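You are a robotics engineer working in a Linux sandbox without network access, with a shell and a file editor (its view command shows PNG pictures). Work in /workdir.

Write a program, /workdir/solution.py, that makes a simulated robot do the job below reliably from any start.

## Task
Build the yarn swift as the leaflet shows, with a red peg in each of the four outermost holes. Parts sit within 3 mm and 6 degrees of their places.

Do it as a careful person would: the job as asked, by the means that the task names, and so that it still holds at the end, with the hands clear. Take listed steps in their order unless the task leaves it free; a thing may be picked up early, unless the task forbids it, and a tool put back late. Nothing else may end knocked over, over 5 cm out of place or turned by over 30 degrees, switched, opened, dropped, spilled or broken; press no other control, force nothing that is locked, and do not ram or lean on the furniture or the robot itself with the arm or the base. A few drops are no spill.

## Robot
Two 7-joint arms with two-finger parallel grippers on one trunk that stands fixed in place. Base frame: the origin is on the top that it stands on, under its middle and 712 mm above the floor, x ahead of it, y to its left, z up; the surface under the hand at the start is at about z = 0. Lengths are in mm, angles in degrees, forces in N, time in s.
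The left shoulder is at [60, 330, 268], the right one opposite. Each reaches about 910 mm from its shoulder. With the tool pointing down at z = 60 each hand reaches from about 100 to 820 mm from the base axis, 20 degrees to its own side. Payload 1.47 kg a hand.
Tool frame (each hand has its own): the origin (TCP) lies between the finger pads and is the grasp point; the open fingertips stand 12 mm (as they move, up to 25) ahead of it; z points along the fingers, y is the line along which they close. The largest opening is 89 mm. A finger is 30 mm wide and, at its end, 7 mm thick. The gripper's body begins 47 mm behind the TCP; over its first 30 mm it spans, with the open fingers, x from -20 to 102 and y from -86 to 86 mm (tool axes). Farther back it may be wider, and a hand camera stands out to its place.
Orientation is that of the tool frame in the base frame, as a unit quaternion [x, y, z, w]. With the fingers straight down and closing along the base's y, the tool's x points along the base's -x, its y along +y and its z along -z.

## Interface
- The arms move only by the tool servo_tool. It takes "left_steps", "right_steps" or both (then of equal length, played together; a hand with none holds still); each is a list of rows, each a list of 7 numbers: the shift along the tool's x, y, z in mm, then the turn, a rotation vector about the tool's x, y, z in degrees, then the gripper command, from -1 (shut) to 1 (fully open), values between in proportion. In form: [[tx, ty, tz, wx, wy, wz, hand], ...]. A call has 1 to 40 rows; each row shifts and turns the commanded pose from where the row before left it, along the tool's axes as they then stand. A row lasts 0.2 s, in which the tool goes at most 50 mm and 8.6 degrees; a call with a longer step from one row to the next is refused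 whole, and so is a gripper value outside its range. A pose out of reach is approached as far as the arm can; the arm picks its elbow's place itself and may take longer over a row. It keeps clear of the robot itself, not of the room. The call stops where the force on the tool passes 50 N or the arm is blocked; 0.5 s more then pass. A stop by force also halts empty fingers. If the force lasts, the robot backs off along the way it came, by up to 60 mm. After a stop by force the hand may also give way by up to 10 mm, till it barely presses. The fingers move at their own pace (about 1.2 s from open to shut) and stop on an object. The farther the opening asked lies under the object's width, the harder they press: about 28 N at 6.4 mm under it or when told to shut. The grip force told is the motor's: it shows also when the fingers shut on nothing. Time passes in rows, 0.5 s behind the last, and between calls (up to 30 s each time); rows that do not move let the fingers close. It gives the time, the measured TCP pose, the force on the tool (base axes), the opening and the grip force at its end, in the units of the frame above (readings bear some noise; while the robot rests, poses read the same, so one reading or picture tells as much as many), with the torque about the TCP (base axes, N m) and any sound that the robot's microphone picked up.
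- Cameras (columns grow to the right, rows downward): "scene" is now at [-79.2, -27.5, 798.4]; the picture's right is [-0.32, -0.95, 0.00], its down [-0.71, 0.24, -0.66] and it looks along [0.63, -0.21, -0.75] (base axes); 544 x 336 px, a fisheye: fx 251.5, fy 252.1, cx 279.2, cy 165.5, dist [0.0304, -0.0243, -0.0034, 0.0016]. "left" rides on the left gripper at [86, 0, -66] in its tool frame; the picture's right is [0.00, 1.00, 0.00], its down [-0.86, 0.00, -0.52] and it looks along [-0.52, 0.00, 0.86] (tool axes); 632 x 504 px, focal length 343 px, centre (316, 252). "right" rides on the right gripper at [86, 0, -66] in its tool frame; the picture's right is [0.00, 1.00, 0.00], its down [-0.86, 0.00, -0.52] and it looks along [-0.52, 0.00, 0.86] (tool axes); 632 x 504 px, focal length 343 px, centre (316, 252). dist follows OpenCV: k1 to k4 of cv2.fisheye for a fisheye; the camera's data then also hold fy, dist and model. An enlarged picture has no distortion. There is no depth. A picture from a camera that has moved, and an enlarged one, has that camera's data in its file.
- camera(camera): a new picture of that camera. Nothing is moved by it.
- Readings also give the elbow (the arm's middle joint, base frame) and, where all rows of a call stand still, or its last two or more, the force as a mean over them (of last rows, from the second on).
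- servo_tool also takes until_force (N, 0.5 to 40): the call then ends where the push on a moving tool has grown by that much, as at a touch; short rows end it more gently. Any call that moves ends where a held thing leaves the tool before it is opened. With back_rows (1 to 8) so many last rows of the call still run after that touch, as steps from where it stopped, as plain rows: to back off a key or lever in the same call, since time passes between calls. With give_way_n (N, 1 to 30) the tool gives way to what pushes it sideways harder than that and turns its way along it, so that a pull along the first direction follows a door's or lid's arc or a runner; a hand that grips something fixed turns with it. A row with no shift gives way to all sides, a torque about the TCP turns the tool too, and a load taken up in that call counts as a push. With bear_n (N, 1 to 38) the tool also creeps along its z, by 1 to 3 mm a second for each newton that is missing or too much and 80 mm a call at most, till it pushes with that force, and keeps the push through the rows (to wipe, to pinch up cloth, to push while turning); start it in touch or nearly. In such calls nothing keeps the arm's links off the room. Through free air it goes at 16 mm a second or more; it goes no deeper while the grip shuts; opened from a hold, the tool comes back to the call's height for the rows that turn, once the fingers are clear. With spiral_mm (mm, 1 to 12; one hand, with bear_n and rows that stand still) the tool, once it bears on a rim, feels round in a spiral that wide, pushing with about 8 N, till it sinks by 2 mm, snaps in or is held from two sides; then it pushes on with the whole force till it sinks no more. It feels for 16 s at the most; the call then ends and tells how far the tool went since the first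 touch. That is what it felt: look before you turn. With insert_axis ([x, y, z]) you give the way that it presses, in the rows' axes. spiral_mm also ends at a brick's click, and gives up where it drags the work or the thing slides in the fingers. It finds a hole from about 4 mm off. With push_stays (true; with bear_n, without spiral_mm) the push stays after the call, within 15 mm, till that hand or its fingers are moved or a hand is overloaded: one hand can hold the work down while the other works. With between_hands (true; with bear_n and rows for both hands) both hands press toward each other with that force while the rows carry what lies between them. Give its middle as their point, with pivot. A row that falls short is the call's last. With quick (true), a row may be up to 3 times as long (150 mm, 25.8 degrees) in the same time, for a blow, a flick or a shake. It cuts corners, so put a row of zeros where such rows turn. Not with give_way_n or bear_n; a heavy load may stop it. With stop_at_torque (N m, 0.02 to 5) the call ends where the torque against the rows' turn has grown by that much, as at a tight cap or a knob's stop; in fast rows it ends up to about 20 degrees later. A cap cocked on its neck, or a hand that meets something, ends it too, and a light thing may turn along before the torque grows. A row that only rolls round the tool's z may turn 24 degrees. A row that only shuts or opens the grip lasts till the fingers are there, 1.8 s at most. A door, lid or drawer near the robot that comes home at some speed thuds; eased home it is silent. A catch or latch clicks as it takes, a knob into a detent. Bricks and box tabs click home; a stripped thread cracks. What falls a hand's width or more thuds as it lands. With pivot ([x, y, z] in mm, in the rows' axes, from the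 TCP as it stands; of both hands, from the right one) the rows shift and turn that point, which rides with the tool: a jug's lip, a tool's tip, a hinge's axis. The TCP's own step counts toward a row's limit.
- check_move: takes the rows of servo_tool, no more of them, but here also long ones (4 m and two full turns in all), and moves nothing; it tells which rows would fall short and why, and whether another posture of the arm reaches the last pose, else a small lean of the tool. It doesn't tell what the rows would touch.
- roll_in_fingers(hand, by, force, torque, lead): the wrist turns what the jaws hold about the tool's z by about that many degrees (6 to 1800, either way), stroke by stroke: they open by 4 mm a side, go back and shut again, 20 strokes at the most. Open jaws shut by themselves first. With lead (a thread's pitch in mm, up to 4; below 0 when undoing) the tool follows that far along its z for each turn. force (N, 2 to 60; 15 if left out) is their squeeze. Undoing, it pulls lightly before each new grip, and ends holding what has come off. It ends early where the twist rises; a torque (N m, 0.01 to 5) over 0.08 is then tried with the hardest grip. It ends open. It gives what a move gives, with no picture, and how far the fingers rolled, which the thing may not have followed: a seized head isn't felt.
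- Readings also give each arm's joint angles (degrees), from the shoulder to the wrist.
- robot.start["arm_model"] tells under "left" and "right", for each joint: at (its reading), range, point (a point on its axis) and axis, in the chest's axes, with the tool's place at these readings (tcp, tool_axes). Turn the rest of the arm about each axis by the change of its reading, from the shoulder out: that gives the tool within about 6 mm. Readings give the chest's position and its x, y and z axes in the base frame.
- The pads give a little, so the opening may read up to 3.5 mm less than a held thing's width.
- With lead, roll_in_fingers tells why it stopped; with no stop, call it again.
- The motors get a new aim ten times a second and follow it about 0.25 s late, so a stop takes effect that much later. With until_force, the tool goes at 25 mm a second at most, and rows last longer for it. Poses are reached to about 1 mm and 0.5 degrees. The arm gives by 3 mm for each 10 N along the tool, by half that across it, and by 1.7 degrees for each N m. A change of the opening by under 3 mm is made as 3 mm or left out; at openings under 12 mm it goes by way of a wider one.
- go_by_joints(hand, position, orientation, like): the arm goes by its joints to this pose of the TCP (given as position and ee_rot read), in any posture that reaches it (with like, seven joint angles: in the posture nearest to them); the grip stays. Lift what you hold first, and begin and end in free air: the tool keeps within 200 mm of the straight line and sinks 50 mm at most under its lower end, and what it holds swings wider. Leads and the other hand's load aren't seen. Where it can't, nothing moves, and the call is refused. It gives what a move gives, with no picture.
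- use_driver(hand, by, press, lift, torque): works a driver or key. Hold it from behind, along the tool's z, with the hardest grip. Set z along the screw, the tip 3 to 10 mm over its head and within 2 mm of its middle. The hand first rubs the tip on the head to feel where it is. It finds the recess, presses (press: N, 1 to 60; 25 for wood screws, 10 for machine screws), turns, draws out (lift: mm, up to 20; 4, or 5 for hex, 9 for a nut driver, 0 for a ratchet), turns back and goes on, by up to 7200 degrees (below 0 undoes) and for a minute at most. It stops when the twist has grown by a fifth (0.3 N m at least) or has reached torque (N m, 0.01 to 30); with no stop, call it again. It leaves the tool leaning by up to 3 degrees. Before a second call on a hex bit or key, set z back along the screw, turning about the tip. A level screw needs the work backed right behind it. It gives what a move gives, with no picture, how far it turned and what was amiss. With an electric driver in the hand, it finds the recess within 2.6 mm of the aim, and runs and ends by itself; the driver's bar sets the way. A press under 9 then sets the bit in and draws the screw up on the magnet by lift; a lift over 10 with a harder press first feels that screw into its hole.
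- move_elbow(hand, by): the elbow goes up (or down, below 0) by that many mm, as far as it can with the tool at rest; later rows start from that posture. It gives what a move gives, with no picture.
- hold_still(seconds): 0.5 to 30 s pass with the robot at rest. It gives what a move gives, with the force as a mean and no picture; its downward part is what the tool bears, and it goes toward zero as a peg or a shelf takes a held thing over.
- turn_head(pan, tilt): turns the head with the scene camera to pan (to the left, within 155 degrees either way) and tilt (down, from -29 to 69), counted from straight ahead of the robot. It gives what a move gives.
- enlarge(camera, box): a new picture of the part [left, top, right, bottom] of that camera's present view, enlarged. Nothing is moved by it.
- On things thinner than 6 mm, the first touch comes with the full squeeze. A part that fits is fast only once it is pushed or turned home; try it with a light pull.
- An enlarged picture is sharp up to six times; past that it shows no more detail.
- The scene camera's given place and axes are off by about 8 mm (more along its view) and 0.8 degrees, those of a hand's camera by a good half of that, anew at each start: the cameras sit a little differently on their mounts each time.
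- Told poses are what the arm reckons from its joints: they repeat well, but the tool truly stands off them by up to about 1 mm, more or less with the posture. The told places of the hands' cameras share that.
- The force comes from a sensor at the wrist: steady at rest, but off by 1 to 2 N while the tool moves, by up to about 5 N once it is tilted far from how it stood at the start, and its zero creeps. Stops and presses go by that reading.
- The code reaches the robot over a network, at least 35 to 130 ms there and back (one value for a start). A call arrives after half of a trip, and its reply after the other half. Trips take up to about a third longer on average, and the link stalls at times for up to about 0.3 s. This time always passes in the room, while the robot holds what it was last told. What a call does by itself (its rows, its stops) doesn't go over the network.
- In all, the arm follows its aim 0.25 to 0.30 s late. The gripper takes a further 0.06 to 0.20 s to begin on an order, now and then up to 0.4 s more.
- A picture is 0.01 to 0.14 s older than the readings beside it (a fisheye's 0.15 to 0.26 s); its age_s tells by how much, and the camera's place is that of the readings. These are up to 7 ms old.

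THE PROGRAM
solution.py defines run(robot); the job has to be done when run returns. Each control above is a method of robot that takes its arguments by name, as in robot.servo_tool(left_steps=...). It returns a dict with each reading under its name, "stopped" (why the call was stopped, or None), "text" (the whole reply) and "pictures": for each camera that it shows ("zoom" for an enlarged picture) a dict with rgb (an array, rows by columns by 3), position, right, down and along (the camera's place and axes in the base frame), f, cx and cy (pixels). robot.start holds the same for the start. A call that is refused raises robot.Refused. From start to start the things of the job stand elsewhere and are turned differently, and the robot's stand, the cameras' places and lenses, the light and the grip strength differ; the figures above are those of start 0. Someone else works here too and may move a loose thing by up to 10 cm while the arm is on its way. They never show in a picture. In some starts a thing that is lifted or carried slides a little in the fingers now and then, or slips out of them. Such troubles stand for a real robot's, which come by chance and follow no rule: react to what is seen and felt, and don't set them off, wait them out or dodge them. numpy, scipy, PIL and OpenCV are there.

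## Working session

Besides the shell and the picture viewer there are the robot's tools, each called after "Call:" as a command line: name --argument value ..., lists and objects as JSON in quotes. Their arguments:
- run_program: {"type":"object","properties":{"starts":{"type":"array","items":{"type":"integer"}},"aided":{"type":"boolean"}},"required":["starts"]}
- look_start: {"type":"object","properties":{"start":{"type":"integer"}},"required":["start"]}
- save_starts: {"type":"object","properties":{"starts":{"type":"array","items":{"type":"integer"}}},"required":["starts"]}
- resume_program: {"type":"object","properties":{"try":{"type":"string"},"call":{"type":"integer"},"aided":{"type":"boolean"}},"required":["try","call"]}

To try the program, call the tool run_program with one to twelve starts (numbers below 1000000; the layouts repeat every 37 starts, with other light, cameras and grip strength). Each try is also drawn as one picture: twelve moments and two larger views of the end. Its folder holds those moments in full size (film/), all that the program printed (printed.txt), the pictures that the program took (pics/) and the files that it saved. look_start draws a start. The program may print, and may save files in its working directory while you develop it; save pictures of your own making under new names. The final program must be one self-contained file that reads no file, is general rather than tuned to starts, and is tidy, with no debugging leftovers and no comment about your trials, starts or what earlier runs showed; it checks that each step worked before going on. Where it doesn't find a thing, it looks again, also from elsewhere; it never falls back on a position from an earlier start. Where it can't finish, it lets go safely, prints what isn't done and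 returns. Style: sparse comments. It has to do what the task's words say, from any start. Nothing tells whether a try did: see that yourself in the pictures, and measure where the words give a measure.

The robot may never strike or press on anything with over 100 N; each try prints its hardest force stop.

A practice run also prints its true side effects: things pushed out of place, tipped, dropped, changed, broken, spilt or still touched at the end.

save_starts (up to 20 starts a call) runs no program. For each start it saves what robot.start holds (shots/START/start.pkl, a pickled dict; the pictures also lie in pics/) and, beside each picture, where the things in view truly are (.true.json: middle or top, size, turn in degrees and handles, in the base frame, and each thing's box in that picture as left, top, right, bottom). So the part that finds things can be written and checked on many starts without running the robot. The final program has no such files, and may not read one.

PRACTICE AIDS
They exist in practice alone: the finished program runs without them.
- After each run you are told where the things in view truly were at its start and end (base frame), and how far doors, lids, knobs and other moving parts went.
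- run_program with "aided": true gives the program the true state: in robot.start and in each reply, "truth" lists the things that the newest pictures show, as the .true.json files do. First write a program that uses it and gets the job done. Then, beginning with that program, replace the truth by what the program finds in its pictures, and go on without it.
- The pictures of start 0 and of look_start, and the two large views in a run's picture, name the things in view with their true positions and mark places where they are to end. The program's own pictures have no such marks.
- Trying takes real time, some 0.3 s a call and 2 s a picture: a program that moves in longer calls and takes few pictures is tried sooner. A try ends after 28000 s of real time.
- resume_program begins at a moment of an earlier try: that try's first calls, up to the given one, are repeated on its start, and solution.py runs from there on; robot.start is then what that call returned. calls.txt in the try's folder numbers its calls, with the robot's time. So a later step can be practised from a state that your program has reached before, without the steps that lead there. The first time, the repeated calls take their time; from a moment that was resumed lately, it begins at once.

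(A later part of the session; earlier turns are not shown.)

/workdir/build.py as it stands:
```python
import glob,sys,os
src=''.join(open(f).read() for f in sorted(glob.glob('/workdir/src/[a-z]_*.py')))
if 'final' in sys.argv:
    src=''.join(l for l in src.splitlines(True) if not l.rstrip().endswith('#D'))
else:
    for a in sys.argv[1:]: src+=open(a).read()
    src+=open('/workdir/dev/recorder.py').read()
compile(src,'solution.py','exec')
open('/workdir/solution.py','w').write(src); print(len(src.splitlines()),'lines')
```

```bash
cd /workdir && cat src/f_bench.py
```

```text
# ---------------------------------------------------------------- the bench

FAINT, ENOUGH, SURE = 0.45, 0.58, 0.78  # shares of a shape's edges that the pictures bear out


class Part:
    def __init__(self, name, shape, pose=None):
        self.name, self.shape, self.pose = name, shape, pose

    @property
    def solids(self):
        return [] if self.pose is None else [s.moved(self.pose) for s in self.shape.solids]

    @property
    def centre(self):
        return self.pose[:3, 3]


def level(pose):
    return shift(*pose[:3, 3]) @ turn(z=heading(pose[:, 0]))


class Seat:
    """A place for a part: on which other part, how placed on that, and how far it slides in."""

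    def __init__(self, shape, base, offset, depth=0, beside=()):
        self.shape, self.base, self.offset, self.depth = shape, base, offset, depth
        self.beside = list(beside)

    def turned(self, symmetry):
        return Seat(self.shape, self.base, self.offset @ symmetry, self.depth, self.beside)

    @property
    def pose(self):
        if self.base is None:
            return self.offset
        if self.base.pose is None:
            return None
        pose = level(self.base.pose) @ self.offset
        return lifted(pose, (self.base.pose @ self.offset - pose)[2, 3])

    def is_near(self, part, across=8.0, along=100.0, tilt=20.0):
        if part.shape is not self.shape or part.pose is None or self.pose is None:
            return False
        off = inv(self.pose if self.base is None else self.base.pose @ self.offset) @ part.pose
        upright = abs(off[2, 2]) if self.shape is COLLAR else off[2, 2]
        return norm(off[:2, 3]) < across and abs(off[2, 3]) < along \
            and upright > np.cos(np.radians(tilt))

    def holds(self, part):
        along = 4.0 if self.shape is PEG else 2.5
        tilt = 8.0 if self.shape is TEAL_ARM else 5.0  # a single peg may tip it
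        return self.is_near(part, 4.5, along, tilt) and (self.shape.is_round or abs(
            wrap(heading(part.pose[:, 0]) - heading(self.pose[:, 0]), 180)) < 20)

    def leaning(self):
        """Poses of a pin that stands askew here."""
        tip = shift(z=self.shape.half[2])
        return [self.pose @ inv(tip) @ shift(z=tilt / 3) @ turn(z=way) @ turn(x=tilt) @ tip
                for tilt in range(6, 40, 4) for way in range(0, 360, 10)]


def loose_play(shape):
    """How far a searched pose may be off, in mm and degrees."""
    return 3, 3, 2, 3, 3, 0 if shape.is_round else 2


def is_green(tones):
    return (tones[..., 0] < -0.13) & (tones[..., 1] < -0.05) & (tones[..., 1] > -0.4)


def table_grid(pitch):
    x, y = np.meshgrid(np.arange(0, 520, pitch), np.arange(-1000, 1000, pitch))
    return np.stack([x, y, np.full(x.shape, MAT_TOP)], -1)


def largest_patch(mask):
    mask = cv2.morphologyEx(mask.astype(np.uint8), cv2.MORPH_OPEN, np.ones((3, 3)))
    count, labels = cv2.connectedComponents(cv2.dilate(mask, np.ones((15, 15))))
    return (labels == np.bincount(labels.ravel(), mask.ravel(), count).argmax()) & (mask > 0)


def mat_from_head(robot):
    """Roughly where the green mat lies."""
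    grid = table_grid(5)
    for pan in (0, -35, 35):
        robot.turn_head(pan=pan, tilt=62)
        robot.hold_still(seconds=0.5)
        picture = robot.camera(camera="scene")["pictures"]["scene"]
        axes = np.array([picture[k] for k in ("right", "down", "along")])
        rays = (grid - picture["position"]) @ axes.T
        off_axis = np.arctan2(norm(rays[..., :2]), rays[..., 2])[..., None]
        pixels = unit(rays[..., :2]) * off_axis * picture["f"] + (picture["cx"], picture["cy"])
        rgb = cv2.blur(np.asarray(picture["rgb"], np.float32), (3, 3))
        mat = largest_patch(is_green(log_tones(cv2.remap(rgb, np.float32(pixels), None,
                                                         cv2.INTER_LINEAR))))
        if mat.sum() > 800:
            return grid[mat]
    raise Trouble("the green mat is not in sight")


def mat_in_views(views):
    """The pose that covers most green, and the share of the mat that is seen green there."""
    grid, found = table_grid(4), []
    for yaw in range(-10, 11):
        turned = shift(265) @ turn(z=yaw) @ shift(-265)
        green = np.zeros(grid.shape[:2], bool)
        for view in views:
            pixels = np.float32(view.project(apply(turned, grid)))
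            green |= is_green(cv2.remap(view.tones, pixels, None, cv2.INTER_NEAREST))
        share = cv2.blur(cv2.blur(np.float32(green), (71, 191)), (5, 5))
        centre = apply(turned, grid.reshape(-1, 3)[share.argmax()])
        found.append((shift(*centre[:2]) @ turn(z=yaw), share.max()))
    return max(found, key=lambda result: result[1])


class Bench:
    """What is known of the things on the table, and the means to look at them and move there."""

    def __init__(self, robot):
        self.robot, self.arm, self.held = robot, None, None
        self.parts, self.stack, self.holes = [], [], []
        self.helping = []  # the other hand's solids, while it is over the mat
        self.false_finds, self.setbacks = [], 0

    def start(self):
        readings = dict(self.robot.start)
        arms = [Arm(self.robot, name, readings) for name in ("left", "right")]
        patch = mat_from_head(self.robot)
        side = np.sign(patch[:, 1].mean())
        self.arm, self.idle = arms if side > 0 else arms[::-1]
        inner_end = side * np.percentile(side * patch[:, 1], 0.5)
        self.board = shift(np.percentile(patch[:, 0], 99) - 138, inner_end + side * 380)
        note('head', self.board[:3, 3])  #D
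        self.park_idle_arm(-side)
        self.furnish()
        self.arm.move([lifted(self.arm.pose, max(0, 330 - self.arm.pose[2, 3]))])
        for _ in range(3):
            views = self.survey()
            self.board, share = mat_in_views(views)
            note('mat', untwist(self.board), share)  #D
            self.furnish()
            if share > 0.65 and self.calibrate(views):
                break
        else:
            raise Trouble("the board could not be measured")
        tones = np.vstack([view.tones[is_green(view.tones)] for view in views])
        self.tint = np.median(tones, 0)
        self.list_parts()
        self.take_stock(views)

    def list_parts(self):
        self.foot = foot = Part("bottom foot", BOTTOM_FOOT, self.board @ JIG)
        self.spindle = Part("spindle", SPINDLE, self.board @ SPINDLE_STAND)
        plain, teal = Part("plain arm", PLAIN_ARM), Part("teal arm", TEAL_ARM)
        self.parts = [foot, Part("cross foot", CROSS_FOOT), self.spindle, Part("collar", COLLAR),
                      plain, teal] + [Part("peg", PEG, self.board @ at) for at in PEG_STANDS]
        self.stack = [Seat(CROSS_FOOT, foot, turn(z=90), 24),
                      Seat(SPINDLE, foot, shift(z=36), 20),
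                      Seat(COLLAR, foot, shift(z=23), 68),
                      Seat(PLAIN_ARM, foot, shift(z=ARM_HEIGHT) @ turn(z=45), 46),
                      Seat(TEAL_ARM, plain, turn(z=90), 46)]
        self.holes = [Seat(PEG, bar, shift(side * PEG_HOLES[-1], 0, 40), 15)
                      for bar in (plain, teal) for side in (-1, 1)]

    def park_idle_arm(self, side):
        idle = self.idle
        outward = np.clip(side * (self.board[1, 3] - idle.base[1]) + 720, 0, 250)
        away = idle.to_polar(idle.pose)
        away[1], away[2] = min(away[1], 480), max(away[2], 300)
        away = idle.from_polar(away)
        azimuth = side * np.degrees(np.arcsin(outward / 300))
        self.parked = idle.from_polar((azimuth, 300, 330, 0, 0, 0))
        idle.move([away] + idle.sweep(away, self.parked)[::2])

    def furnish(self):
        """The things that stay put: table and mat, stands, leaflet, walls, the robot itself."""
        def on_board(solids):
            return [solid.moved(self.board) for solid in solids]

        self.ground = [box((-1500, 1500), (-1500, 1500), (-200, 0))]
        self.ground += on_board([box((-140, 140), (-380, 380), (-100, MAT_TOP))])
        self.stands = [Seat(PEG, None, self.board @ at, 15) for at in PEG_STANDS]
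        self.stands.append(Seat(SPINDLE, None, self.board @ SPINDLE_STAND, 22))
        self.blocks = on_board(
            [Solid(shift(*stand[:2, 3], 14), (12, 12, 8)) for stand in PEG_STANDS] +
            [Solid(shift(*SPINDLE_STAND[:2, 3], 17), (13, 13, 11))] +
            [box((-6, 46), (s * 98, s * 117), (6, 16)) for s in (-1, 1)])
        self.fixtures = on_board([Solid(shift(145) @ turn(y=28) @ shift(8, 0, 152), (8, 213, 152))])
        self.fixtures += [post(-15, 0, 50, (0, 90)), post(-25, 0, 50, (90, 800))]
        self.keep_out = on_board([box((270, 600), (-1500, 1500), (170, 900)),
                                  box((370, 600), (-1500, 1500), (0, 900)),
                                  box((240, 600), (-212, 212), (0, 120)),
                                  box((-600, 600), (890, 1200), (0, 900))])
        self.keep_out.append(post(-10, 0, 61, (0, 95)))
        for x, y, _ in (self.arm.base, self.idle.base):
            self.fixtures += [post(x, y, 63, (0, 12)), post(x, y, 47, (0, 330)),
                              box((x - 150, x), (y - 35, y + 35), (0, 80))]
            self.keep_out += [post(x, y, 69, (0, 330)),
                              box((x - 150, x + 80), (y - 35, y + 35), (34, 90))]
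        if self.idle.pose[2, 3] < 400:
            self.keep_out.append(box((-300, 105), (-90, 90), (-500, 15)).moved(self.idle.pose))

    def things(self, *but):
        return self.blocks + [s for part in self.parts if part not in but for s in part.solids]

    def hiding(self, *but):
        return self.things(*but) + self.fixtures + self.helping

    def obstacles(self, *but):
        return self.things(*but) + self.fixtures + self.keep_out

    def routes(self, start, end, points, solids, floor=0.0):
        """Ways up, round the arm's base and down again, the lowest first."""
        lowest = max(start[2, 3], floor)
        rooms = [solid.distance(apply(start, points)).min() for solid in solids]
        untouched = [solid for solid, room in zip(solids, rooms) if room > 0]
        solids = [solid.grown(min(0, room - 3)) if solid in self.keep_out else solid
                  for solid, room in zip(solids, rooms)]
        for margin, rise in itertools.product((15, 7), (0, 20, 45, 75, 110, 160, 220)):
            a = lifted(start, lowest + rise - start[2, 3])
            b = lifted(end, max(0, lowest + rise - end[2, 3]))
            if not (is_clear(column(start, a[2, 3] - start[2, 3]), points, untouched, 0.0)
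                    and is_clear(column(end, b[2, 3] - end[2, 3]), points, solids, 1.0)):
                continue
            for lag, bulge in itertools.product((0, 35, -35), (0, 40, -40, 90, -90, -170)):
                sweep = self.arm.sweep(a, b, bulge, lag)
                steps = np.arange(len(sweep))
                margins = np.minimum(margin, 2 + 5 * np.minimum(steps, steps[::-1]))
                if is_clear(sweep, points, solids + self.ground, margins) and (
                        bulge == lag == 0 or np.isfinite(max(map(self.arm.strain, sweep[1:-1])))):
                    yield sweep[::2] + [end]

    def free_routes(self, end, opening):
        start = self.arm.pose
        floor = 200 if norm(start[:2, 3] - end[:2, 3]) > 60 else 0
        return self.routes(start, end, hand_points(opening), self.obstacles() + self.helping, floor)

    def travel(self, routes, onward, stride):
        """Takes the first route that the arm can follow and go on from; tells if there is one."""
        for path in itertools.islice(routes, 8):
            if self.arm.can_follow(path, onward):
                self.arm.move(path, stride)
                return True
        note('no way')  #D
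        return False

    def go(self, end):
        return (np.isfinite(self.arm.strain(end))
                and self.travel(self.free_routes(end, self.arm.opening), [], 45))

    def ease_shoulder(self):
        """Unwinds a shoulder that heads for its stops, from where the upper arm stands upright."""
        arm, azimuth = self.arm, -55 * np.sign(self.arm.base[1])
        if abs(arm.joints[2]) > 55 and self.go(arm.from_polar((azimuth, 480, 330, 0, 0, 0))):
            arm.raise_elbow()
            note('unwind', arm.joints)  #D
            for radius in (440, 380):
                arm.unwind(azimuth, radius, 330)
            note('unwound', arm.joints)  #D

    def survey(self, x=115, spin=None, span=330):
        """Views from above along the board; with a spin, from the side."""
        self.ease_shoulder()
        spots = [apply(self.board, (x, y, 330)) for y in np.linspace(-span, span, 3 + span // 200)]
        if self.arm.pose[1, 3] > self.board[1, 3]:
            spots.reverse()
        self.arm.set_fingers(89)
        views = [self.arm.look() for spot in spots
                 if self.go(tool_pose(spot, heading(spot - self.arm.base) + spin if spin else 0))]
        if not views:
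            raise Trouble("the hand can't get to where it sees the board")
        return views

    def calibrate(self, far_views):
        """Finds the camera's mount error and the board from the mat's outline and grid."""
        near_views, error = [], self.arm.mount_error
        for y, spin in ((60, 110), (0, 0), (-60, -110)):
            spot = apply(self.board, (40, y, 200))
            if self.go(tool_pose(spot, heading(spot - self.arm.base) + spin)):
                if not spin:
                    self.arm.raise_elbow()
                near_views.append(self.arm.look())
        all_views = far_views + near_views
        outline = [(MAT_EDGE, np.eye(4)), (BOTTOM_FOOT, JIG)] + [(PEG, p) for p in PEG_STANDS]

        def refine(guess, views, shapes, reaches, sigma=(4, 4, 8, 0.5, 0.5, 0.5, 1, 1, 0, 0, 0, 1)):
            def layout(x):
                error[:] = (guess + x)[:6]
                board = self.board @ twist((guess + x)[6:])
                return [(view, shape, board @ at, ()) for view in views for shape, at in shapes]
            return guess + adjust(layout, sigma, reaches)

        for ahead in (0, -12, 12) if near_views[1:] else ():
            # Seen from all round, the mount error cancels out in the board's mean place.
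            x = ahead * np.eye(12)[6]
            x = np.mean([refine(x, [view], outline, (25, 10, 4), (0,) * 6 + (10, 10, 6, 0, 0, 1))
                         for view in near_views], 0)
            x[8] = 0
            x = refine(x, all_views, outline, (16, 8, 4, 1.5))
            x = refine(x, all_views, [(MAT_GRID, np.eye(4))], (1.5, 1.5))
            board = self.board @ twist(x[6:])
            grid, foot = np.transpose([[support([(view, MAT_GRID, board, ())]),
                                        support([(view, BOTTOM_FOOT, board @ JIG, ())])]
                                       for view in near_views])
            rim = support([(view, MAT_EDGE, board, ()) for view in all_views])
            note('cal', x, untwist(board), grid, foot, '%.2f' % rim)  #D
            if grid.min() > 0.3 and rim > 0.3 and np.median(foot) > FAINT:
                self.board = board
                self.furnish()
                return True
        return False

    def follow_board(self, views):
        """The board lies loose: if it was pushed, all that is on it is looked for further on."""
        board, others = self.board, self.hiding()
        for shape, reaches in ((MAT_EDGE, (20, 8, 3, 1)), (MAT_GRID, (1.5, 1.5))):
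            share, motion = fit([(shape, board, others)], views, board, (6, 6, 0, 0, 0, 1), reaches)
            board = motion @ board
        note('board', '%.2f' % share, moved(self.board, board))  #D
        if share > 0.35:
            for part in self.parts:
                if part.pose is not None:
                    part.pose = board @ inv(self.board) @ part.pose
            self.board = board
            self.furnish()

    def fits(self, part, guesses, views, sigma=None, pivot=None):
        """The support and the pose found near each guess, the best first."""
        shape, others = part.shape, self.hiding(part)
        sigma = sigma or ((3, 3, 1.5, 1.5, 1.5, 0) if shape.is_round else (3, 3, 1.5, 0.7, 1, 2))
        found = []
        for guess in guesses:
            share, motion = fit([(shape, guess, others)], views,
                                guess if pivot is None else pivot, sigma)
            found.append((share, motion @ guess))
        return sorted(found, key=lambda result: -result[0])

    def locate(self, part, guesses, views, sigma=None, pivot=None, least=ENOUGH):
        """Takes the pose near the guesses that the views bear out best; gives its support, or 0."""
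        for share, pose in self.fits(part, guesses, views, sigma, pivot)[:1]:
            note('locate' if share > least else 'MISS', part.name, [v.id for v in views], len(guesses), '%.2f' % share, moved(guesses[0] if part.pose is None else part.pose, pose), truth(part, pose))  #D
            if share > least:
                part.pose = pose
                return share
        return 0.0

    def track(self, part, views):
        return part.pose is not None and self.locate(part, [part.pose], views)

    def inspect(self, part, guess, far_views):
        """Looks from near by, if the hand gets there, whether a part lies as guessed."""
        arm, centre, views = self.arm, guess[:3, 3], []
        offset = (centre - arm.base) * (1, 1, 0)
        x, y, _ = arm.base + unit(offset) * np.clip(norm(offset), 220, 620)
        for aside, spin in itertools.product((0, 100), (45, -45, 0, 110, -110)):
            spot = np.array([min(x + aside, self.board[0, 3] + 115), y, 200])
            if len(views) < 2 and self.go(tool_pose(spot, heading(spot - arm.base) + spin)):
                views.append(arm.zoom(arm.look(), centre, part.shape.half.max() + 25))
        return self.locate(part, [guess, guess @ turn(x=180)], views or far_views,
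                           loose_play(part.shape), least=0.68)

    def find(self, part, views):
        """Searches the views for a part: first where it belongs, then however it may lie."""
        shape = part.shape
        seats = [seat for seat in self.stack + self.holes + self.stands
                 if seat.shape is shape and seat.pose is not None
                 and not any(map(seat.is_near, self.parts))]
        yaws = range(-15, 16, 3) if shape is PLAIN_ARM else (0,)
        if self.locate(part, [seat.pose @ turn(z=yaw) for seat in seats for yaw in yaws], views):
            return
        twins = [solid for other in self.parts if other.shape.colour == shape.colour
                 for solid in other.solids]
        evidence = [Evidence(view, shape.colour, self.tint, self.things(), self.fixtures + twins)
                    for view in views]
        corners = np.array([(-90, -650), (600, 650)]) + (0, self.board[1, 3])
        guesses = search(shape, evidence, lying(shape, evidence, *corners))
        if shape is PEG:
            guesses += search(shape, evidence, [pose for seat in seats for pose in seat.leaning()])
        if shape is not COLLAR:
            guesses += [guess @ turn(x=180) for guess in guesses]
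        if shape is SPINDLE:
            guesses += search_by_top(shape, evidence, *corners)
        bearers = self.hiding() + self.ground
        found = [(share, pose) for share, pose in self.fits(part, guesses, views, loose_play(shape))
                 if share > 0.35 and not is_clear([pose], shape.body, bearers, 8)
                 and is_clear([pose], np.zeros((1, 3)), self.keep_out, -10)]
        for _ in range(min(3, len(found))):
            share, pose = max(((share - self.doubt(shape, pose), pose) for share, pose in found),
                              key=lambda result: result[0])
            note('find', part.name, len(guesses), '%.2f' % share, truth(part, pose))  #D
            if share > SURE and shape is not SPINDLE:
                part.pose = pose
            if part.pose is not None or share < 0.2 or self.inspect(part, pose, views):
                return
            self.false_finds.append((shape, pose))

    def doubt(self, shape, pose):
        return 0.3 * any(other is shape and norm(place[:3, 3] - pose[:3, 3]) < 8
                         for other, place in self.false_finds)

    def forget(self, part):
        self.false_finds.append((part.shape, part.pose))
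        part.pose = None

    def is_mounted(self, part):
        """Whether a part is on the hub, or stands in a hole or a stand, however badly."""
        return norm((part.centre - self.foot.centre)[:2]) < 8 or any(
            seat.is_near(part, 30, 20, 42) for seat in self.holes + self.stands)

    def is_filled(self, seat):
        return any(seat.holds(part) for part in self.parts if part is not self.held)

    def steps_done(self):
        return max((n for n, seat in enumerate(self.stack, 1) if self.is_filled(seat)), default=0)

    def built_parts(self):
        pegs = [part for part in self.parts
                if part is not self.held and any(hole.holds(part) for hole in self.holes)]
        return self.parts[:self.steps_done() + 1] + pegs

    def loose_parts(self):
        built = self.built_parts()
        return [part for part in self.parts if part not in built]

    def take_stock(self, views):
        """Measures all parts anew. Those built in under the arms may be hidden, but can't leave."""
        self.follow_board(views)
        done = self.steps_done()
        captive = self.parts[:min(done + 1, 4)] if done else []
        lost = [part for part in self.parts if not self.track(part, views) and part not in captive]
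        for part in lost:
            part.pose = None
        for part in lost:
            self.find(part, views)
```

```bash
cd /workdir && cat src/g_handle.py
```

```text
# ---------------------------------------------------------------- handling

HOVER = 30
RESTING = 1.3  # a gap under a peg's shoulder that can't be told from none
FINGER_ROOM = ((24, 8), (12, 6), (12, 3), (7, 1.5))  # spare opening and margin, the best first

Plan = namedtuple("Plan", "grip width spare way_out seat")


def is_upright(pose):
    return abs(pose[2, 2]) > 0.7


def grips(shape, pose):
    """Ways to hold a shape as it lies: cost, tool pose and the width between the fingers."""
    axes, leans, rolls = pose[:3, :3], (0, 15, 30, -15, -30), (0,)

    def pinch(origin, along, yaw, pitch, width, depth):
        corner = np.clip(pitch / 3, -15, 15)
        rise = (15 - abs(corner)) * abs(np.sin(np.radians(pitch)))
        return (origin @ tool_pose((along, 0, rise - depth), yaw, pitch)
                @ shift(-corner, 0, -finger_reach(width)))

    if shape.is_round and abs(axes[2, 2]) > 0.5:
        origin = pose @ turn(x=0 if axes[2, 2] > 0 else 180)
        width = 2 * shape.half[0]
        for yaw, pitch in itertools.product(range(0, 360, 15), leans):
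            if shape is COLLAR:
                yield abs(pitch) / 8, pinch(origin, 0, yaw, pitch, width, 7), width
            else:
                yield abs(pitch) / 8, origin @ tool_pose((0, 0, 33), yaw, pitch), width
        if abs(axes[2, 2]) > 0.9:
            return
    if shape.is_round:
        along, across = axes[:, 2], unit(np.cross(UP, axes[:, 2]))
        width, height = 2 * shape.half[0], shape.half[0]
        spots = (0,) if shape is COLLAR else (26, *range(-40, 47, 12))
        leans, gaps, rolls = leans + (45, -45), (1.5, height - 2.5), (0, 15, -15)
    else:
        k = 1 if abs(axes[2, 1]) < abs(axes[2, 2]) else 2
        along, across = axes[:, 0], axes[:, k] * np.sign(np.cross(axes[:, 0], axes[:, k])[2])
        width, height = 2 * shape.half[k], shape.half[3 - k]
        spots = [side * (shape.half[1] + d) for d in range(23, int(0.7 * shape.half[0]), 15)
                 for side in (-1, 1)]
        gaps = (2.5, 6, height)
    origin = frame(np.column_stack([along, across, np.cross(along, across)]), pose[:3, 3])
    for spot, yaw, pitch, gap in itertools.product(spots, (0, 180), leans, gaps):
        if shape is PEG:
            width = 2 * np.interp(spot + np.arange(-15, 16), *shape.profile.T[::-1]).max()
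        depth = min(height - gaps[0], height - gap + abs(pitch) / 12)
        for roll in rolls if gap == gaps[-1] else (0,):
            yield (abs(pitch) / 6 + abs(roll) / 4 + abs(abs(spot) - abs(spots[0])) / 8 + gap / 2,
                   pinch(origin @ turn(x=roll), spot, yaw, pitch, width, depth), width)


def alike(shape):
    """The turns after which a shape looks the same."""
    flips = (0, 180) if shape is COLLAR else (0,)
    return [turn(z=spin) @ turn(x=flip)
            for spin in range(0, 360, 15 if shape.is_round else 180) for flip in flips]


class Handler(Bench):
    """Takes parts and puts them into seats."""

    def load(self, part, grip, width, sag=15):
        """The hand and the part in it, also where it would be after sliding down."""
        body = apply(inv(grip), part.shape.body)
        return np.vstack([hand_points(width), body, body[::3] + sag * Z])

    def puts(self, grip, seats):
        """For a grip: cost and seat of each way round in which the part can be put down."""
        for rank, seat in enumerate(seats):
            pose = seat.pose
            for symmetry in alike(seat.shape):
                put = pose @ symmetry @ grip
                if angle(put[:3, 2], -UP) < 33 and abs(put[2, 1]) < 0.15:
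                    cost = rank / 2 + self.arm.strain(put) + 20 * abs(put[2, 1])
                    if np.isfinite(cost):
                        yield cost, seat.turned(symmetry)

    def has_room(self, part, seat, grip, width, margin=5.0):
        way, hand = column(seat.pose @ grip, seat.depth + HOVER), hand_points(width + 7 + margin)
        return (is_clear(way, hand, self.things(part) + self.ground + seat.beside, 0.5)
                and is_clear(way, hand, self.fixtures + self.keep_out, margin))

    def way_out(self, part, pick, width):
        """Shifts that free a part: upward, and aside first if anything is over it."""
        body, load = part.shape.body, self.load(part, inv(part.pose) @ pick, width, 0)
        things, fixed = self.things(part), self.fixtures + self.keep_out
        rise = 25 + next((z for z in range(5, 120, 5)
                          if is_clear([lifted(part.pose, z)], body, things + self.ground, 2)), 5)
        if self.is_mounted(part):
            out = shift(*part.pose[:3, 2] * part.pose[2, 2] * 15)
            return [out, lifted(out, rise - 15)]
        up = column(lifted(pick, 10), 150)
        if is_clear(up, load, fixed, 5) and is_clear(up, load, things, -1.5):
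            return [shift(z=rise)]
        for margin, distance, slope, direction in itertools.product(
                (1, -2), (15, 30, 60, 100), (0, 0.6), range(0, 360, 30)):
            aside = apply(turn(z=direction), (1, 0, slope)) * distance
            slide = [shift(*aside * t + 4 * UP) @ pick for t in np.linspace(0.3, 1, 6)]
            if (is_clear(slide, load, things + fixed, margin)
                    and is_clear(column(lifted(slide[-1], 10), 150), load, things + fixed, 5)
                    and np.isfinite(self.arm.strain(slide[-1]))):
                return [shift(z=4), shift(*aside + 4 * UP), shift(*aside + rise * UP)]
        return None

    def jitter(self):
        """A chance cost that keeps a choice which fails from being made over and over."""
        return 3 * max(0, self.setbacks - 1) * RANDOM.random()

    def picks(self, part, pose):
        """Cost, tool pose, width and spare opening of each grip that has room if a part lies so."""
        solids = self.obstacles(part) + self.helping
        for cost, pick, width in grips(part.shape, pose):
            cost += self.arm.strain(pick) + self.jitter()
            if np.isfinite(cost) and is_clear([pick], hand_points(width), self.ground + solids, 0):
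                way_in = [backed(pick, distance) for distance in range(0, 81, 16)]
                for cramp, (spare, margin) in enumerate(FINGER_ROOM):
                    hand = hand_points(width + spare)
                    if (is_clear([pick], hand, self.ground, 0)
                            and is_clear(way_in, hand, solids, margin)):
                        yield cost + 1.5 * cramp, pick, width, spare
                        break

    def plan(self, part, seats):
        """A grip and a seat such that the arm can take the part and put it there."""
        arm, picks, options = self.arm, list(self.picks(part, part.pose)), []
        for n, (cost, pick, _, _) in enumerate(picks):
            grip, spin = inv(part.pose) @ pick, arm.to_polar(pick)[3]
            for put_cost, seat in self.puts(grip, seats):
                spinning = abs(arm.to_polar(seat.pose @ grip)[3] - spin) / 150
                options.append((cost + put_cost + spinning, n, seat))
        failures = np.zeros(len(picks))
        for _, n, seat in sorted(options, key=lambda option: option[0]):
            _, pick, width, spare = picks[n]
            grip = inv(part.pose) @ pick
            if failures[n] >= 4 or not self.has_room(part, seat, grip, width):
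                continue
            way_out = self.way_out(part, pick, width)
            approach = way_out and next(self.free_routes(backed(pick, 80), width + spare), None)
            carry = approach and next(self.routes(
                way_out[-1] @ pick, lifted(seat.pose @ grip, seat.depth + HOVER),
                self.load(part, grip, width), self.obstacles(part)), None)
            if carry and arm.can_follow(approach, [pick], carry, [seat.pose @ grip]):
                note('plan', part.name, '%.1f' % picks[n][0], failures.sum(), spare, way_out[-1][:3, 3], arm.to_polar(pick), arm.to_polar(seat.pose @ grip), 'z %.0f' % carry[0][2, 3])  #D
                return Plan(grip, width, spare, way_out, seat)
            failures[n] += 1 if approach and arm.can_follow(approach, [pick]) else 4
            if np.count_nonzero(failures) > 30:
                break
        note('no plan', part.name, len(picks), len(options), failures.sum())  #D
        return None

    def take(self, part, plan):
        arm, views = self.arm, []
        arm.set_fingers(plan.width + plan.spare)
        if not self.go(backed(part.pose @ plan.grip, 80)):
            raise Trouble(f"there is no way to the {part.name}")
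        doubtful = not part.shape.is_round or part.shape is SPINDLE and not is_upright(part.pose)
        for distance in (40, 0):
            views.append(arm.look())
            views.append(arm.zoom(views[-1], part.centre, 55))
            if not (self.locate(part, [part.pose], views)
                    and support([(views[-2], part.shape, part.pose, self.hiding(part))]) > 0.5
                    or self.helping):
                self.forget(part)
                raise Trouble(f"the {part.name} isn't where it was seen")
            pick, top = part.pose @ plan.grip, part.pose[:, 2]
            if doubtful and not distance and not self.helping:
                self.locate(part, [part.pose, part.pose @ turn(x=180)], views[1::2])
                if top @ part.pose[:, 2] < 0:
                    raise Trouble(f"the {part.name} lies the other way up")
            arm.move([backed(pick, distance + 38), backed(pick, distance)], stride=5, touch=6)
            if arm.pose[2, 3] > pick[2, 3] + distance + 3:
                raise Trouble(f"the fingers met something above the {part.name}")
        arm.shut(plan.width)
        note('shut', arm.opening, plan.width, moved(part.pose @ plan.grip, arm.pose))  #D
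        self.held, self.width, self.in_hand = part, arm.opening, inv(arm.pose) @ part.pose
        self.in_hand[1, 3] = 0
        self.dismiss_helper()
        way_out = [step @ arm.pose for step in plan.way_out]
        if any(hole.is_near(part, 30, 20, 42) for hole in self.holes):
            arm.move(way_out[:1], stride=1)
        arm.move(way_out, stride=10)
        self.close_look(None, apply(arm.pose, self.in_hand[:3, 3]))

    def is_holding(self):
        return self.held is not None and self.arm.opening > self.width - 8

    def measure_held(self, views):
        """Sees how the part sits in the fingers, in which it may have slid or swung."""
        part, tool = self.held, self.arm.pose
        if not self.is_holding():
            raise Trouble(f"the {part.name} slipped out of the fingers")
        pads = tool @ shift(z=finger_reach(self.width) - 10)
        play = 1.5 if part.shape.is_round else 0.4
        sigma = (3, 0.5, 3, play, 4, play)
        part.pose = tool @ self.in_hand
        slid = [shift(z=-drop) @ pads @ turn(y=swing) @ inv(pads) @ part.pose
                for drop in (0, 7, 14, 21, 28, -7) for swing in range(-28, 29, 7)]
        unmoved = support([(view, part.shape, part.pose, self.hiding(part)) for view in views])
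        least = max(ENOUGH, unmoved - 0.02)
        share = self.locate(part, [part.pose], views, sigma, pads, least) or unmoved
        if share < SURE and not (self.locate(part, slid + [part.pose], views, sigma, pads, least)
                                 or share > ENOUGH):
            raise Trouble(f"the {part.name} can't be made out in the fingers")
        self.in_hand = inv(tool) @ part.pose

    def measure_swift(self, base, views):
        """Measures the feet, then the arms, which turn and rock; tells whether the base is seen."""
        built = self.built_parts()
        stages = [(built[:2], built, (1, 1, 0.5, 0, 0, 0.1 if built[4:] else 0.3)),
                  (built[4:], built[4:], (1.5, 1.5, 0.3, 1, 1, 1.5))]
        for bar in sorted(built[4:6], key=lambda bar: bar is base) if built[5:] else ():
            pegs = [peg for peg in built[6:] if abs(apply(inv(bar.pose), peg.centre)[1]) < 30]
            stages.append(([bar] + pegs, [bar] + pegs, (0.5, 0.5, 0.3, 0.5, 2, 1)))
        for group, movers, sigma in stages:
            if group:
                items = [(part.shape, part.pose, self.hiding(part)) for part in group]
                share, motion = fit(items, views, level(group[0].pose), sigma)
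                note('swift', group[0].name, len(group), '%.2f' % share, moved(group[0].pose, motion @ group[0].pose), truth(group[0], motion @ group[0].pose))  #D
                for part in movers if share > ENOUGH else ():
                    part.pose = motion @ part.pose
        return share > FAINT

    def close_look(self, base, point):
        """Measures the held part and its base in the same pictures; tells if the base was seen."""
        view = self.arm.look()
        views = [view, self.arm.zoom(view, point, 55)]
        self.measure_held(views)
        return base is None or self.measure_swift(base, views)

    def carry(self, seat):
        part, grip = self.held, inv(self.in_hand)
        return self.travel(self.routes(self.arm.pose, lifted(seat.pose @ grip, seat.depth + HOVER),
                                       self.load(part, grip, self.width), self.obstacles(part)),
                           [seat.pose @ grip], 30)

    def align(self, seat):
        """Brings the held part to just above the mouth of its seat."""
        part, arm = self.held, self.arm
        bottom = -Z * part.shape.half[2]
        for attempt in range(9):
            if not self.close_look(seat.base, apply(seat.pose, bottom) + UP * (seat.depth + 15)):
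                raise Trouble("the swift isn't as it was seen")
            goal = lifted(seat.pose, seat.depth + 4)
            if seat.base and part.shape in (COLLAR, PLAIN_ARM, TEAL_ARM):
                goal[:2, 3] = apply(self.spindle.pose, Z * SPINDLE.half[2])[:2]
            error = apply(goal, bottom) - apply(part.pose, bottom)
            askew = norm(untwist(goal @ inv(part.pose))[3:])
            note('align', error, '%.1f' % askew)  #D
            if norm(error[:2]) < 0.5 + 0.1 * attempt and abs(error[2]) < 1.5 and askew < 1.2:
                return
            if not self.has_room(part, seat, inv(self.in_hand), self.width, 0):
                raise Trouble(f"the {part.name} sits too far askew in the fingers")
            target = goal @ inv(self.in_hand)
            if arm.move([lifted(target, max(6, -error[2])), target], stride=4, touch=8):
                arm.move([lifted(arm.pose, 15)], stride=8)
        raise Trouble(f"the {part.name} can't be lined up")

    def shoulder_gap(self, seat):
        """How far a peg has still to go into its hole; infinite unless it is straight in it."""
        peg = self.held
        if not self.close_look(seat.base, seat.pose[:3, 3] - 20 * UP):
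            return np.inf
        eye, mouth = apply(inv(peg.pose), [(self.arm.pose @ CAMERA_MOUNT)[:3, 3], apply(
            seat.base.pose @ seat.offset, PEG_SHOULDER * Z)])
        # A second measure of the mouth: where the line of sight to it meets the peg's axis.
        sight = mouth - eye
        met = eye - sight * (eye[:2] @ sight[:2]) / (sight[:2] @ sight[:2])
        gap = PEG_SHOULDER - (met[2] + mouth[2]) / 2
        note('gap %.1f (%.1f) z %.1f miss %.1f off %.1f' % (gap, PEG_SHOULDER - met[2], peg.centre[2], norm(met[:2]), norm(mouth[:2])), truth(peg, peg.pose))  #D
        is_in = norm(met[:2]) < 1.4 and norm(mouth[:2]) < 2.5 and gap < seat.depth - 2
        return gap if is_in and angle(peg.pose[:3, 2], UP) < 2.2 else np.inf

    def drop_to(self, height):
        """How far the held part's middle is above a height."""
        return (self.arm.pose @ self.in_hand)[2, 3] - height

    def zigzag(self, seat, start, end):
        """Takes the held peg from one height to another, swaying so that its arm doesn't cling."""
        drops = self.drop_to(np.linspace(start, end, max(5, int(abs(end - start) / 0.3))))
        widths = np.minimum(1.6, 0.35 * np.arange(len(drops))[::-1])
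        self.arm.move([shift(*seat.base.pose[:3, 0] * width * (-1) ** n - drop * UP) @ self.arm.pose
                       for n, (width, drop) in enumerate(zip(widths, drops))], 1.5, touch=5)

    def gap_at(self, seat, height):
        for tolerance in (0.3, 0.5, 0.6, 0.7):
            if abs(self.drop_to(height)) > tolerance:
                self.arm.move([lifted(self.arm.pose, -0.85 * self.drop_to(height))], 1.5, touch=5)
        return self.shoulder_gap(seat)

    def settle(self, seat):
        """Lowers an entered peg in stages; tells whether its shoulder came to rest on the arm."""
        rest, before = self.true_place(seat)[2, 3] - 0.35, -np.inf
        for rock in (TEAL_ROCK, 0, -TEAL_ROCK) if seat.base.shape is TEAL_ARM else (0, -0.8):
            gap = self.gap_at(seat, rest + rock)
            if RESTING < gap < np.inf and not rock:
                self.zigzag(seat, rest + 0.5, rest)
                gap = self.gap_at(seat, rest)
            if gap == np.inf:
                break
            now = self.held.centre[2] - gap
            if before - now > 1.4:  # the arm gave way, and may want to come back up
                if self.gap_at(seat, before + 0.5) < RESTING + 0.3:
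                    return True
                gap = self.gap_at(seat, rest + rock)
            if gap < RESTING - rock / 4:
                return True
            before = now
        return False

    def lower_peg(self, seat):
        """Works a peg into its hole until its shoulder just rests, or else out again.

        The arms tip at the least push, and if they rock they throw the pegs out.
        """
        mouth = seat.pose[2, 3] + seat.depth
        self.zigzag(seat, mouth + 2, mouth - 6)
        if self.shoulder_gap(seat) < np.inf:
            self.straighten(seat)
            if self.settle(seat):
                return True
        self.zigzag(seat, self.held.centre[2], mouth + 1)
        return False

    def lower(self, seat):
        """Lowers the held part until it rests; tells whether it went into its seat."""
        part, arm = self.held, self.arm
        if seat.base and part.shape is PEG:
            return self.lower_peg(seat)
        end = shift(*self.true_place(seat)[:3, 3] - 1.5 * UP - part.centre) @ arm.pose
        touched = arm.move([end], stride=2, touch=5)
        for way in (X, -X, Y, -Y, 2 * X, -2 * X, 2 * Y, -2 * Y):
            left = arm.pose[2, 3] - end[2, 3]
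            if not touched or left < 3.5 or not seat.depth:
                break
            aside = shift(*seat.pose[:3, :3] @ way * 0.8) @ end
            touched = arm.move([lifted(aside, left), lifted(aside, left - 3), end], 2, touch=7)
        self.close_look(seat.base, seat.pose[:3, 3] - UP * part.shape.half[2] / 2)
        note('lowered', touched, arm.pose[:3, 3] - end[:3, 3], untwist(inv(seat.pose) @ part.pose))  #D
        return seat.is_near(part, 4, 5)

    def true_place(self, seat):
        """A seat's pose if the spindle stands straight and the arms lie as in the leaflet."""
        if seat.base is None:
            return seat.pose
        hub = lifted(level(self.foot.pose), JIG[2, 3] - self.foot.centre[2])
        yaw = 45 * round(heading((inv(hub) @ seat.base.pose)[:, 0]) / 45)
        return hub @ shift(z=ARM_HEIGHT * (seat.base is not self.foot)) @ turn(z=yaw) @ seat.offset

    def straighten(self, seat):
        """Draws the entered part, and with it the spindle and the arms, over its true place."""
        part, arm, hub = self.held, self.arm, self.foot.centre
        is_last = self.loose_parts() == [part]
        slack = 6 if part.shape is PEG and not is_last else 1
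        for _ in range(3):
            place, rotor = self.true_place(seat), self.built_parts()[4:]
            error = (place[:3, 3] - part.centre) * (1, 1, 0)
            swing = 0 if part.shape.is_round else heading((place @ inv(level(part.pose)))[:, 0])
            path = [shift(*error) @ swung(part.centre, swing) @ arm.pose]
            for bar in rotor[:2] if is_last else ():
                lag = wrap(heading(bar.pose[:, 0]) - heading(self.stack[3].pose[:, 0]), 90)
                note('lag', bar.name, '%.2f' % lag)  #D
                if bar is not seat.base and abs(lag) > 0.5:
                    path.insert(0, swung(hub, -np.sign(lag) * LAP_PLAY) @ path[0])
            note('straighten', error, '%.2f' % swing)  #D
            if norm(error) < slack and abs(swing) < 0.3 and len(path) == 1 or not is_clear(
                    path, hand_points(self.width + 12), self.fixtures + self.keep_out, 1):
                return
            arm.move(path, stride=1.5, touch=4)
            if norm(error) > 4 and part.shape is PEG:
                swing = heading(place[:3, 3] - hub) - heading(part.centre - hub)
            for other in rotor if abs(swing) > LAP_PLAY else ():
                other.pose = swung(hub, swing) @ other.pose
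            self.close_look(seat.base, place[:3, 3])

    def release(self):
        part, self.held = self.held, None
        self.arm.set_fingers(self.arm.opening + 12)
        self.arm.move([lifted(self.arm.pose, 60)], stride=15)
        return part

    def insert(self, seat):
        """Puts the part that hovers over its seat into it, and sees that it stays there."""
        part, arm = self.held, self.arm
        for _ in range(3):
            self.align(seat)
            above = lifted(arm.pose, 5)
            if self.lower(seat):
                break
            arm.move([above], stride=2)
        else:
            raise Trouble(f"the {part.name} doesn't go in")
        if seat.base and part.shape not in (CROSS_FOOT, PEG):
            self.straighten(seat)
        self.release()
        view = arm.look()
        views = [view, arm.zoom(view, part.centre, 60)]
        if seat.base:
            self.measure_swift(seat.base, views)
        if not self.locate(part, [seat.pose], views):
            part.pose = None
            raise Trouble(f"the {part.name} isn't where it was put")
        if seat.base and part.shape in (COLLAR, PLAIN_ARM):
            self.track(self.spindle, views)

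    def fetch(self, part, plan):
        self.take(part, plan)
        if not self.carry(plan.seat):
            raise Trouble(f"there is no way for the {part.name}")

    def transfer(self, part, seats):
        """Moves a part into one of the seats; tells whether there was a way to try."""
        plan = self.plan(part, seats)
        if plan:
            self.fetch(part, plan)
            self.insert(plan.seat)
            self.arm.raise_elbow()
        return plan is not None

    def drags(self, part):
        """Paths on which a corner of the shut fingers draws a part to where it has more grips."""
        shape, solids = part.shape, self.obstacles(part) + self.ground
        body, slides = apply(part.pose, shape.body), []
        for way, distance in itertools.product(range(0, 360, 15), (30, 70, 140)):
            slide = [shift(*apply(turn(z=way), X) * d) for d in range(0, distance + 1, 10)]
            if is_clear(slide[1:], body, solids, -3):
                count = len(list(itertools.islice(self.picks(part, slide[-1] @ part.pose), 30)))
                if count > 1:
                    slides.append((distance / 30 - count / 6 + self.jitter(), slide))
        for _, slide in sorted(slides, key=lambda option: option[0]):
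            for pitch, spot, yaw in itertools.product((30, -30), (0, 0.5, -0.5), range(0, 360, 20)):
                top = apply(part.pose, shape.axis * shape.half * spot)
                top[2] = body[norm((body - top)[:, :2]) < 12, 2].max()
                press = tool_pose(top, yaw, pitch) @ shift(-pitch / 2, 0, -finger_reach(0))
                path = column(press, 80)[::-1] + [step @ press for step in slide]
                path += column(path[-1], 80)
                if (max(map(self.arm.strain, (press, path[-1]))) < 8
                        and is_clear(path, hand_points(0), solids, 1.5)):
                    yield path

    def drag(self, part):
        """Draws a part out of a corner; tells whether there was a way to try."""
        arm = self.arm
        for path in itertools.islice(self.drags(part), 0, 40, 4):
            arm.set_fingers(0)
            if self.travel(self.free_routes(path[0], 0), path, 45):
                note('drag', part.name, arm.to_polar(path[0]), moved(path[0], path[-1]))  #D
                if arm.move([lifted(path[0], -50), lifted(path[0], -86)], stride=3, touch=4):
                    pressing = lifted(arm.pose, -1.5)
                    arm.move([pressing, path[-1] @ inv(path[0]) @ pressing], stride=4, touch=14)
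                arm.move([lifted(arm.pose, 80)], stride=15)
                self.take_stock(self.survey())
                return True
        return False

    def station(self, roll=0, radius=555, height=230, lean=90):
        """Where the other hand holds a part: level, and pointing along the mat."""
        azimuth = -65 * np.sign(self.idle.base[1])
        return self.idle.from_polar((azimuth, radius, height, 0, 0, -lean)) @ turn(z=roll)

    def helper_path(self):
        midway = self.station(0, 400, 300, 45)
        return (self.idle.sweep(self.parked, midway)[::2]
                + self.idle.sweep(midway, self.station(0, 510))[::2])

    def dismiss_helper(self):
        if self.helping:
            helper, self.helping = self.idle, []
            helper.set_fingers(50)
            helper.move([helper.pose @ shift(z=-45)], stride=15)
            helper.move(self.helper_path()[::-1])

    def hand_over(self, seat, before, after):
        """Gives the hovering part to the other hand, which then rolls it over."""
        part, arm, helper = self.held, self.arm, self.idle
        self.close_look(None, seat.pose[:3, 3] + HOVER * UP)
        if not self.has_room(part, seat, inv(self.in_hand), self.width, 0):
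            raise Trouble(f"the {part.name} sits too far askew in the fingers")
        arm.move([seat.pose @ inv(self.in_hand)], stride=10)
        self.helping = hand_solids(self.station(after), 25)
        helper.set_fingers(50)
        helper.move(self.helper_path() + [self.station(before, 510)])
        helper.move([self.station(before)], stride=5, touch=10)
        helper.shut(2 * part.shape.half.min())
        self.release()
        arm.move([lifted(arm.pose, 70)])
        helper.move([self.station(0), self.station(after)])
        part.pose = self.station(after) @ inv(self.station(before)) @ seat.pose

    def turn_over(self, part):
        """Leaves a part right way up in the other hand; tells whether there was a way to try."""
        is_pin = part.shape in (PEG, SPINDLE)
        upright = level(self.station() @ turn(y=-90)) @ (
            shift(12, 0, 28) if is_pin else shift(part.shape.half[0] - 10))
        for before, after in itertools.permutations((0, 90, -90), 2):
            if part.shape is not COLLAR and is_pin == (after == 0):
                offered = self.station(before) @ inv(self.station(after)) @ upright
                plan = self.plan(part, [Seat(part.shape, None, offered, 0,
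                                             hand_solids(self.station(before), 50))])
                if plan:
                    self.fetch(part, plan)
                    self.hand_over(plan.seat, before, after)
                    return True
        return False
```

```bash
cd /workdir && python build.py final && grep -nE "note\(|truth|#D|moved\(|open\(|pickle|\.id\b" solution.py | grep -v "\.moved(\|def moved" ; awk 'length>100' solution.py | wc -l; wc -l solution.py; python -c "import ast;ast.parse(open('solution.py').read())"; python -m pyflakes solution.py 2>&1 | head; cp solution.py solution_final_v8.txt
```

```text
1947 lines
0
1947 solution.py
python3.13: No module named pyflakes
```

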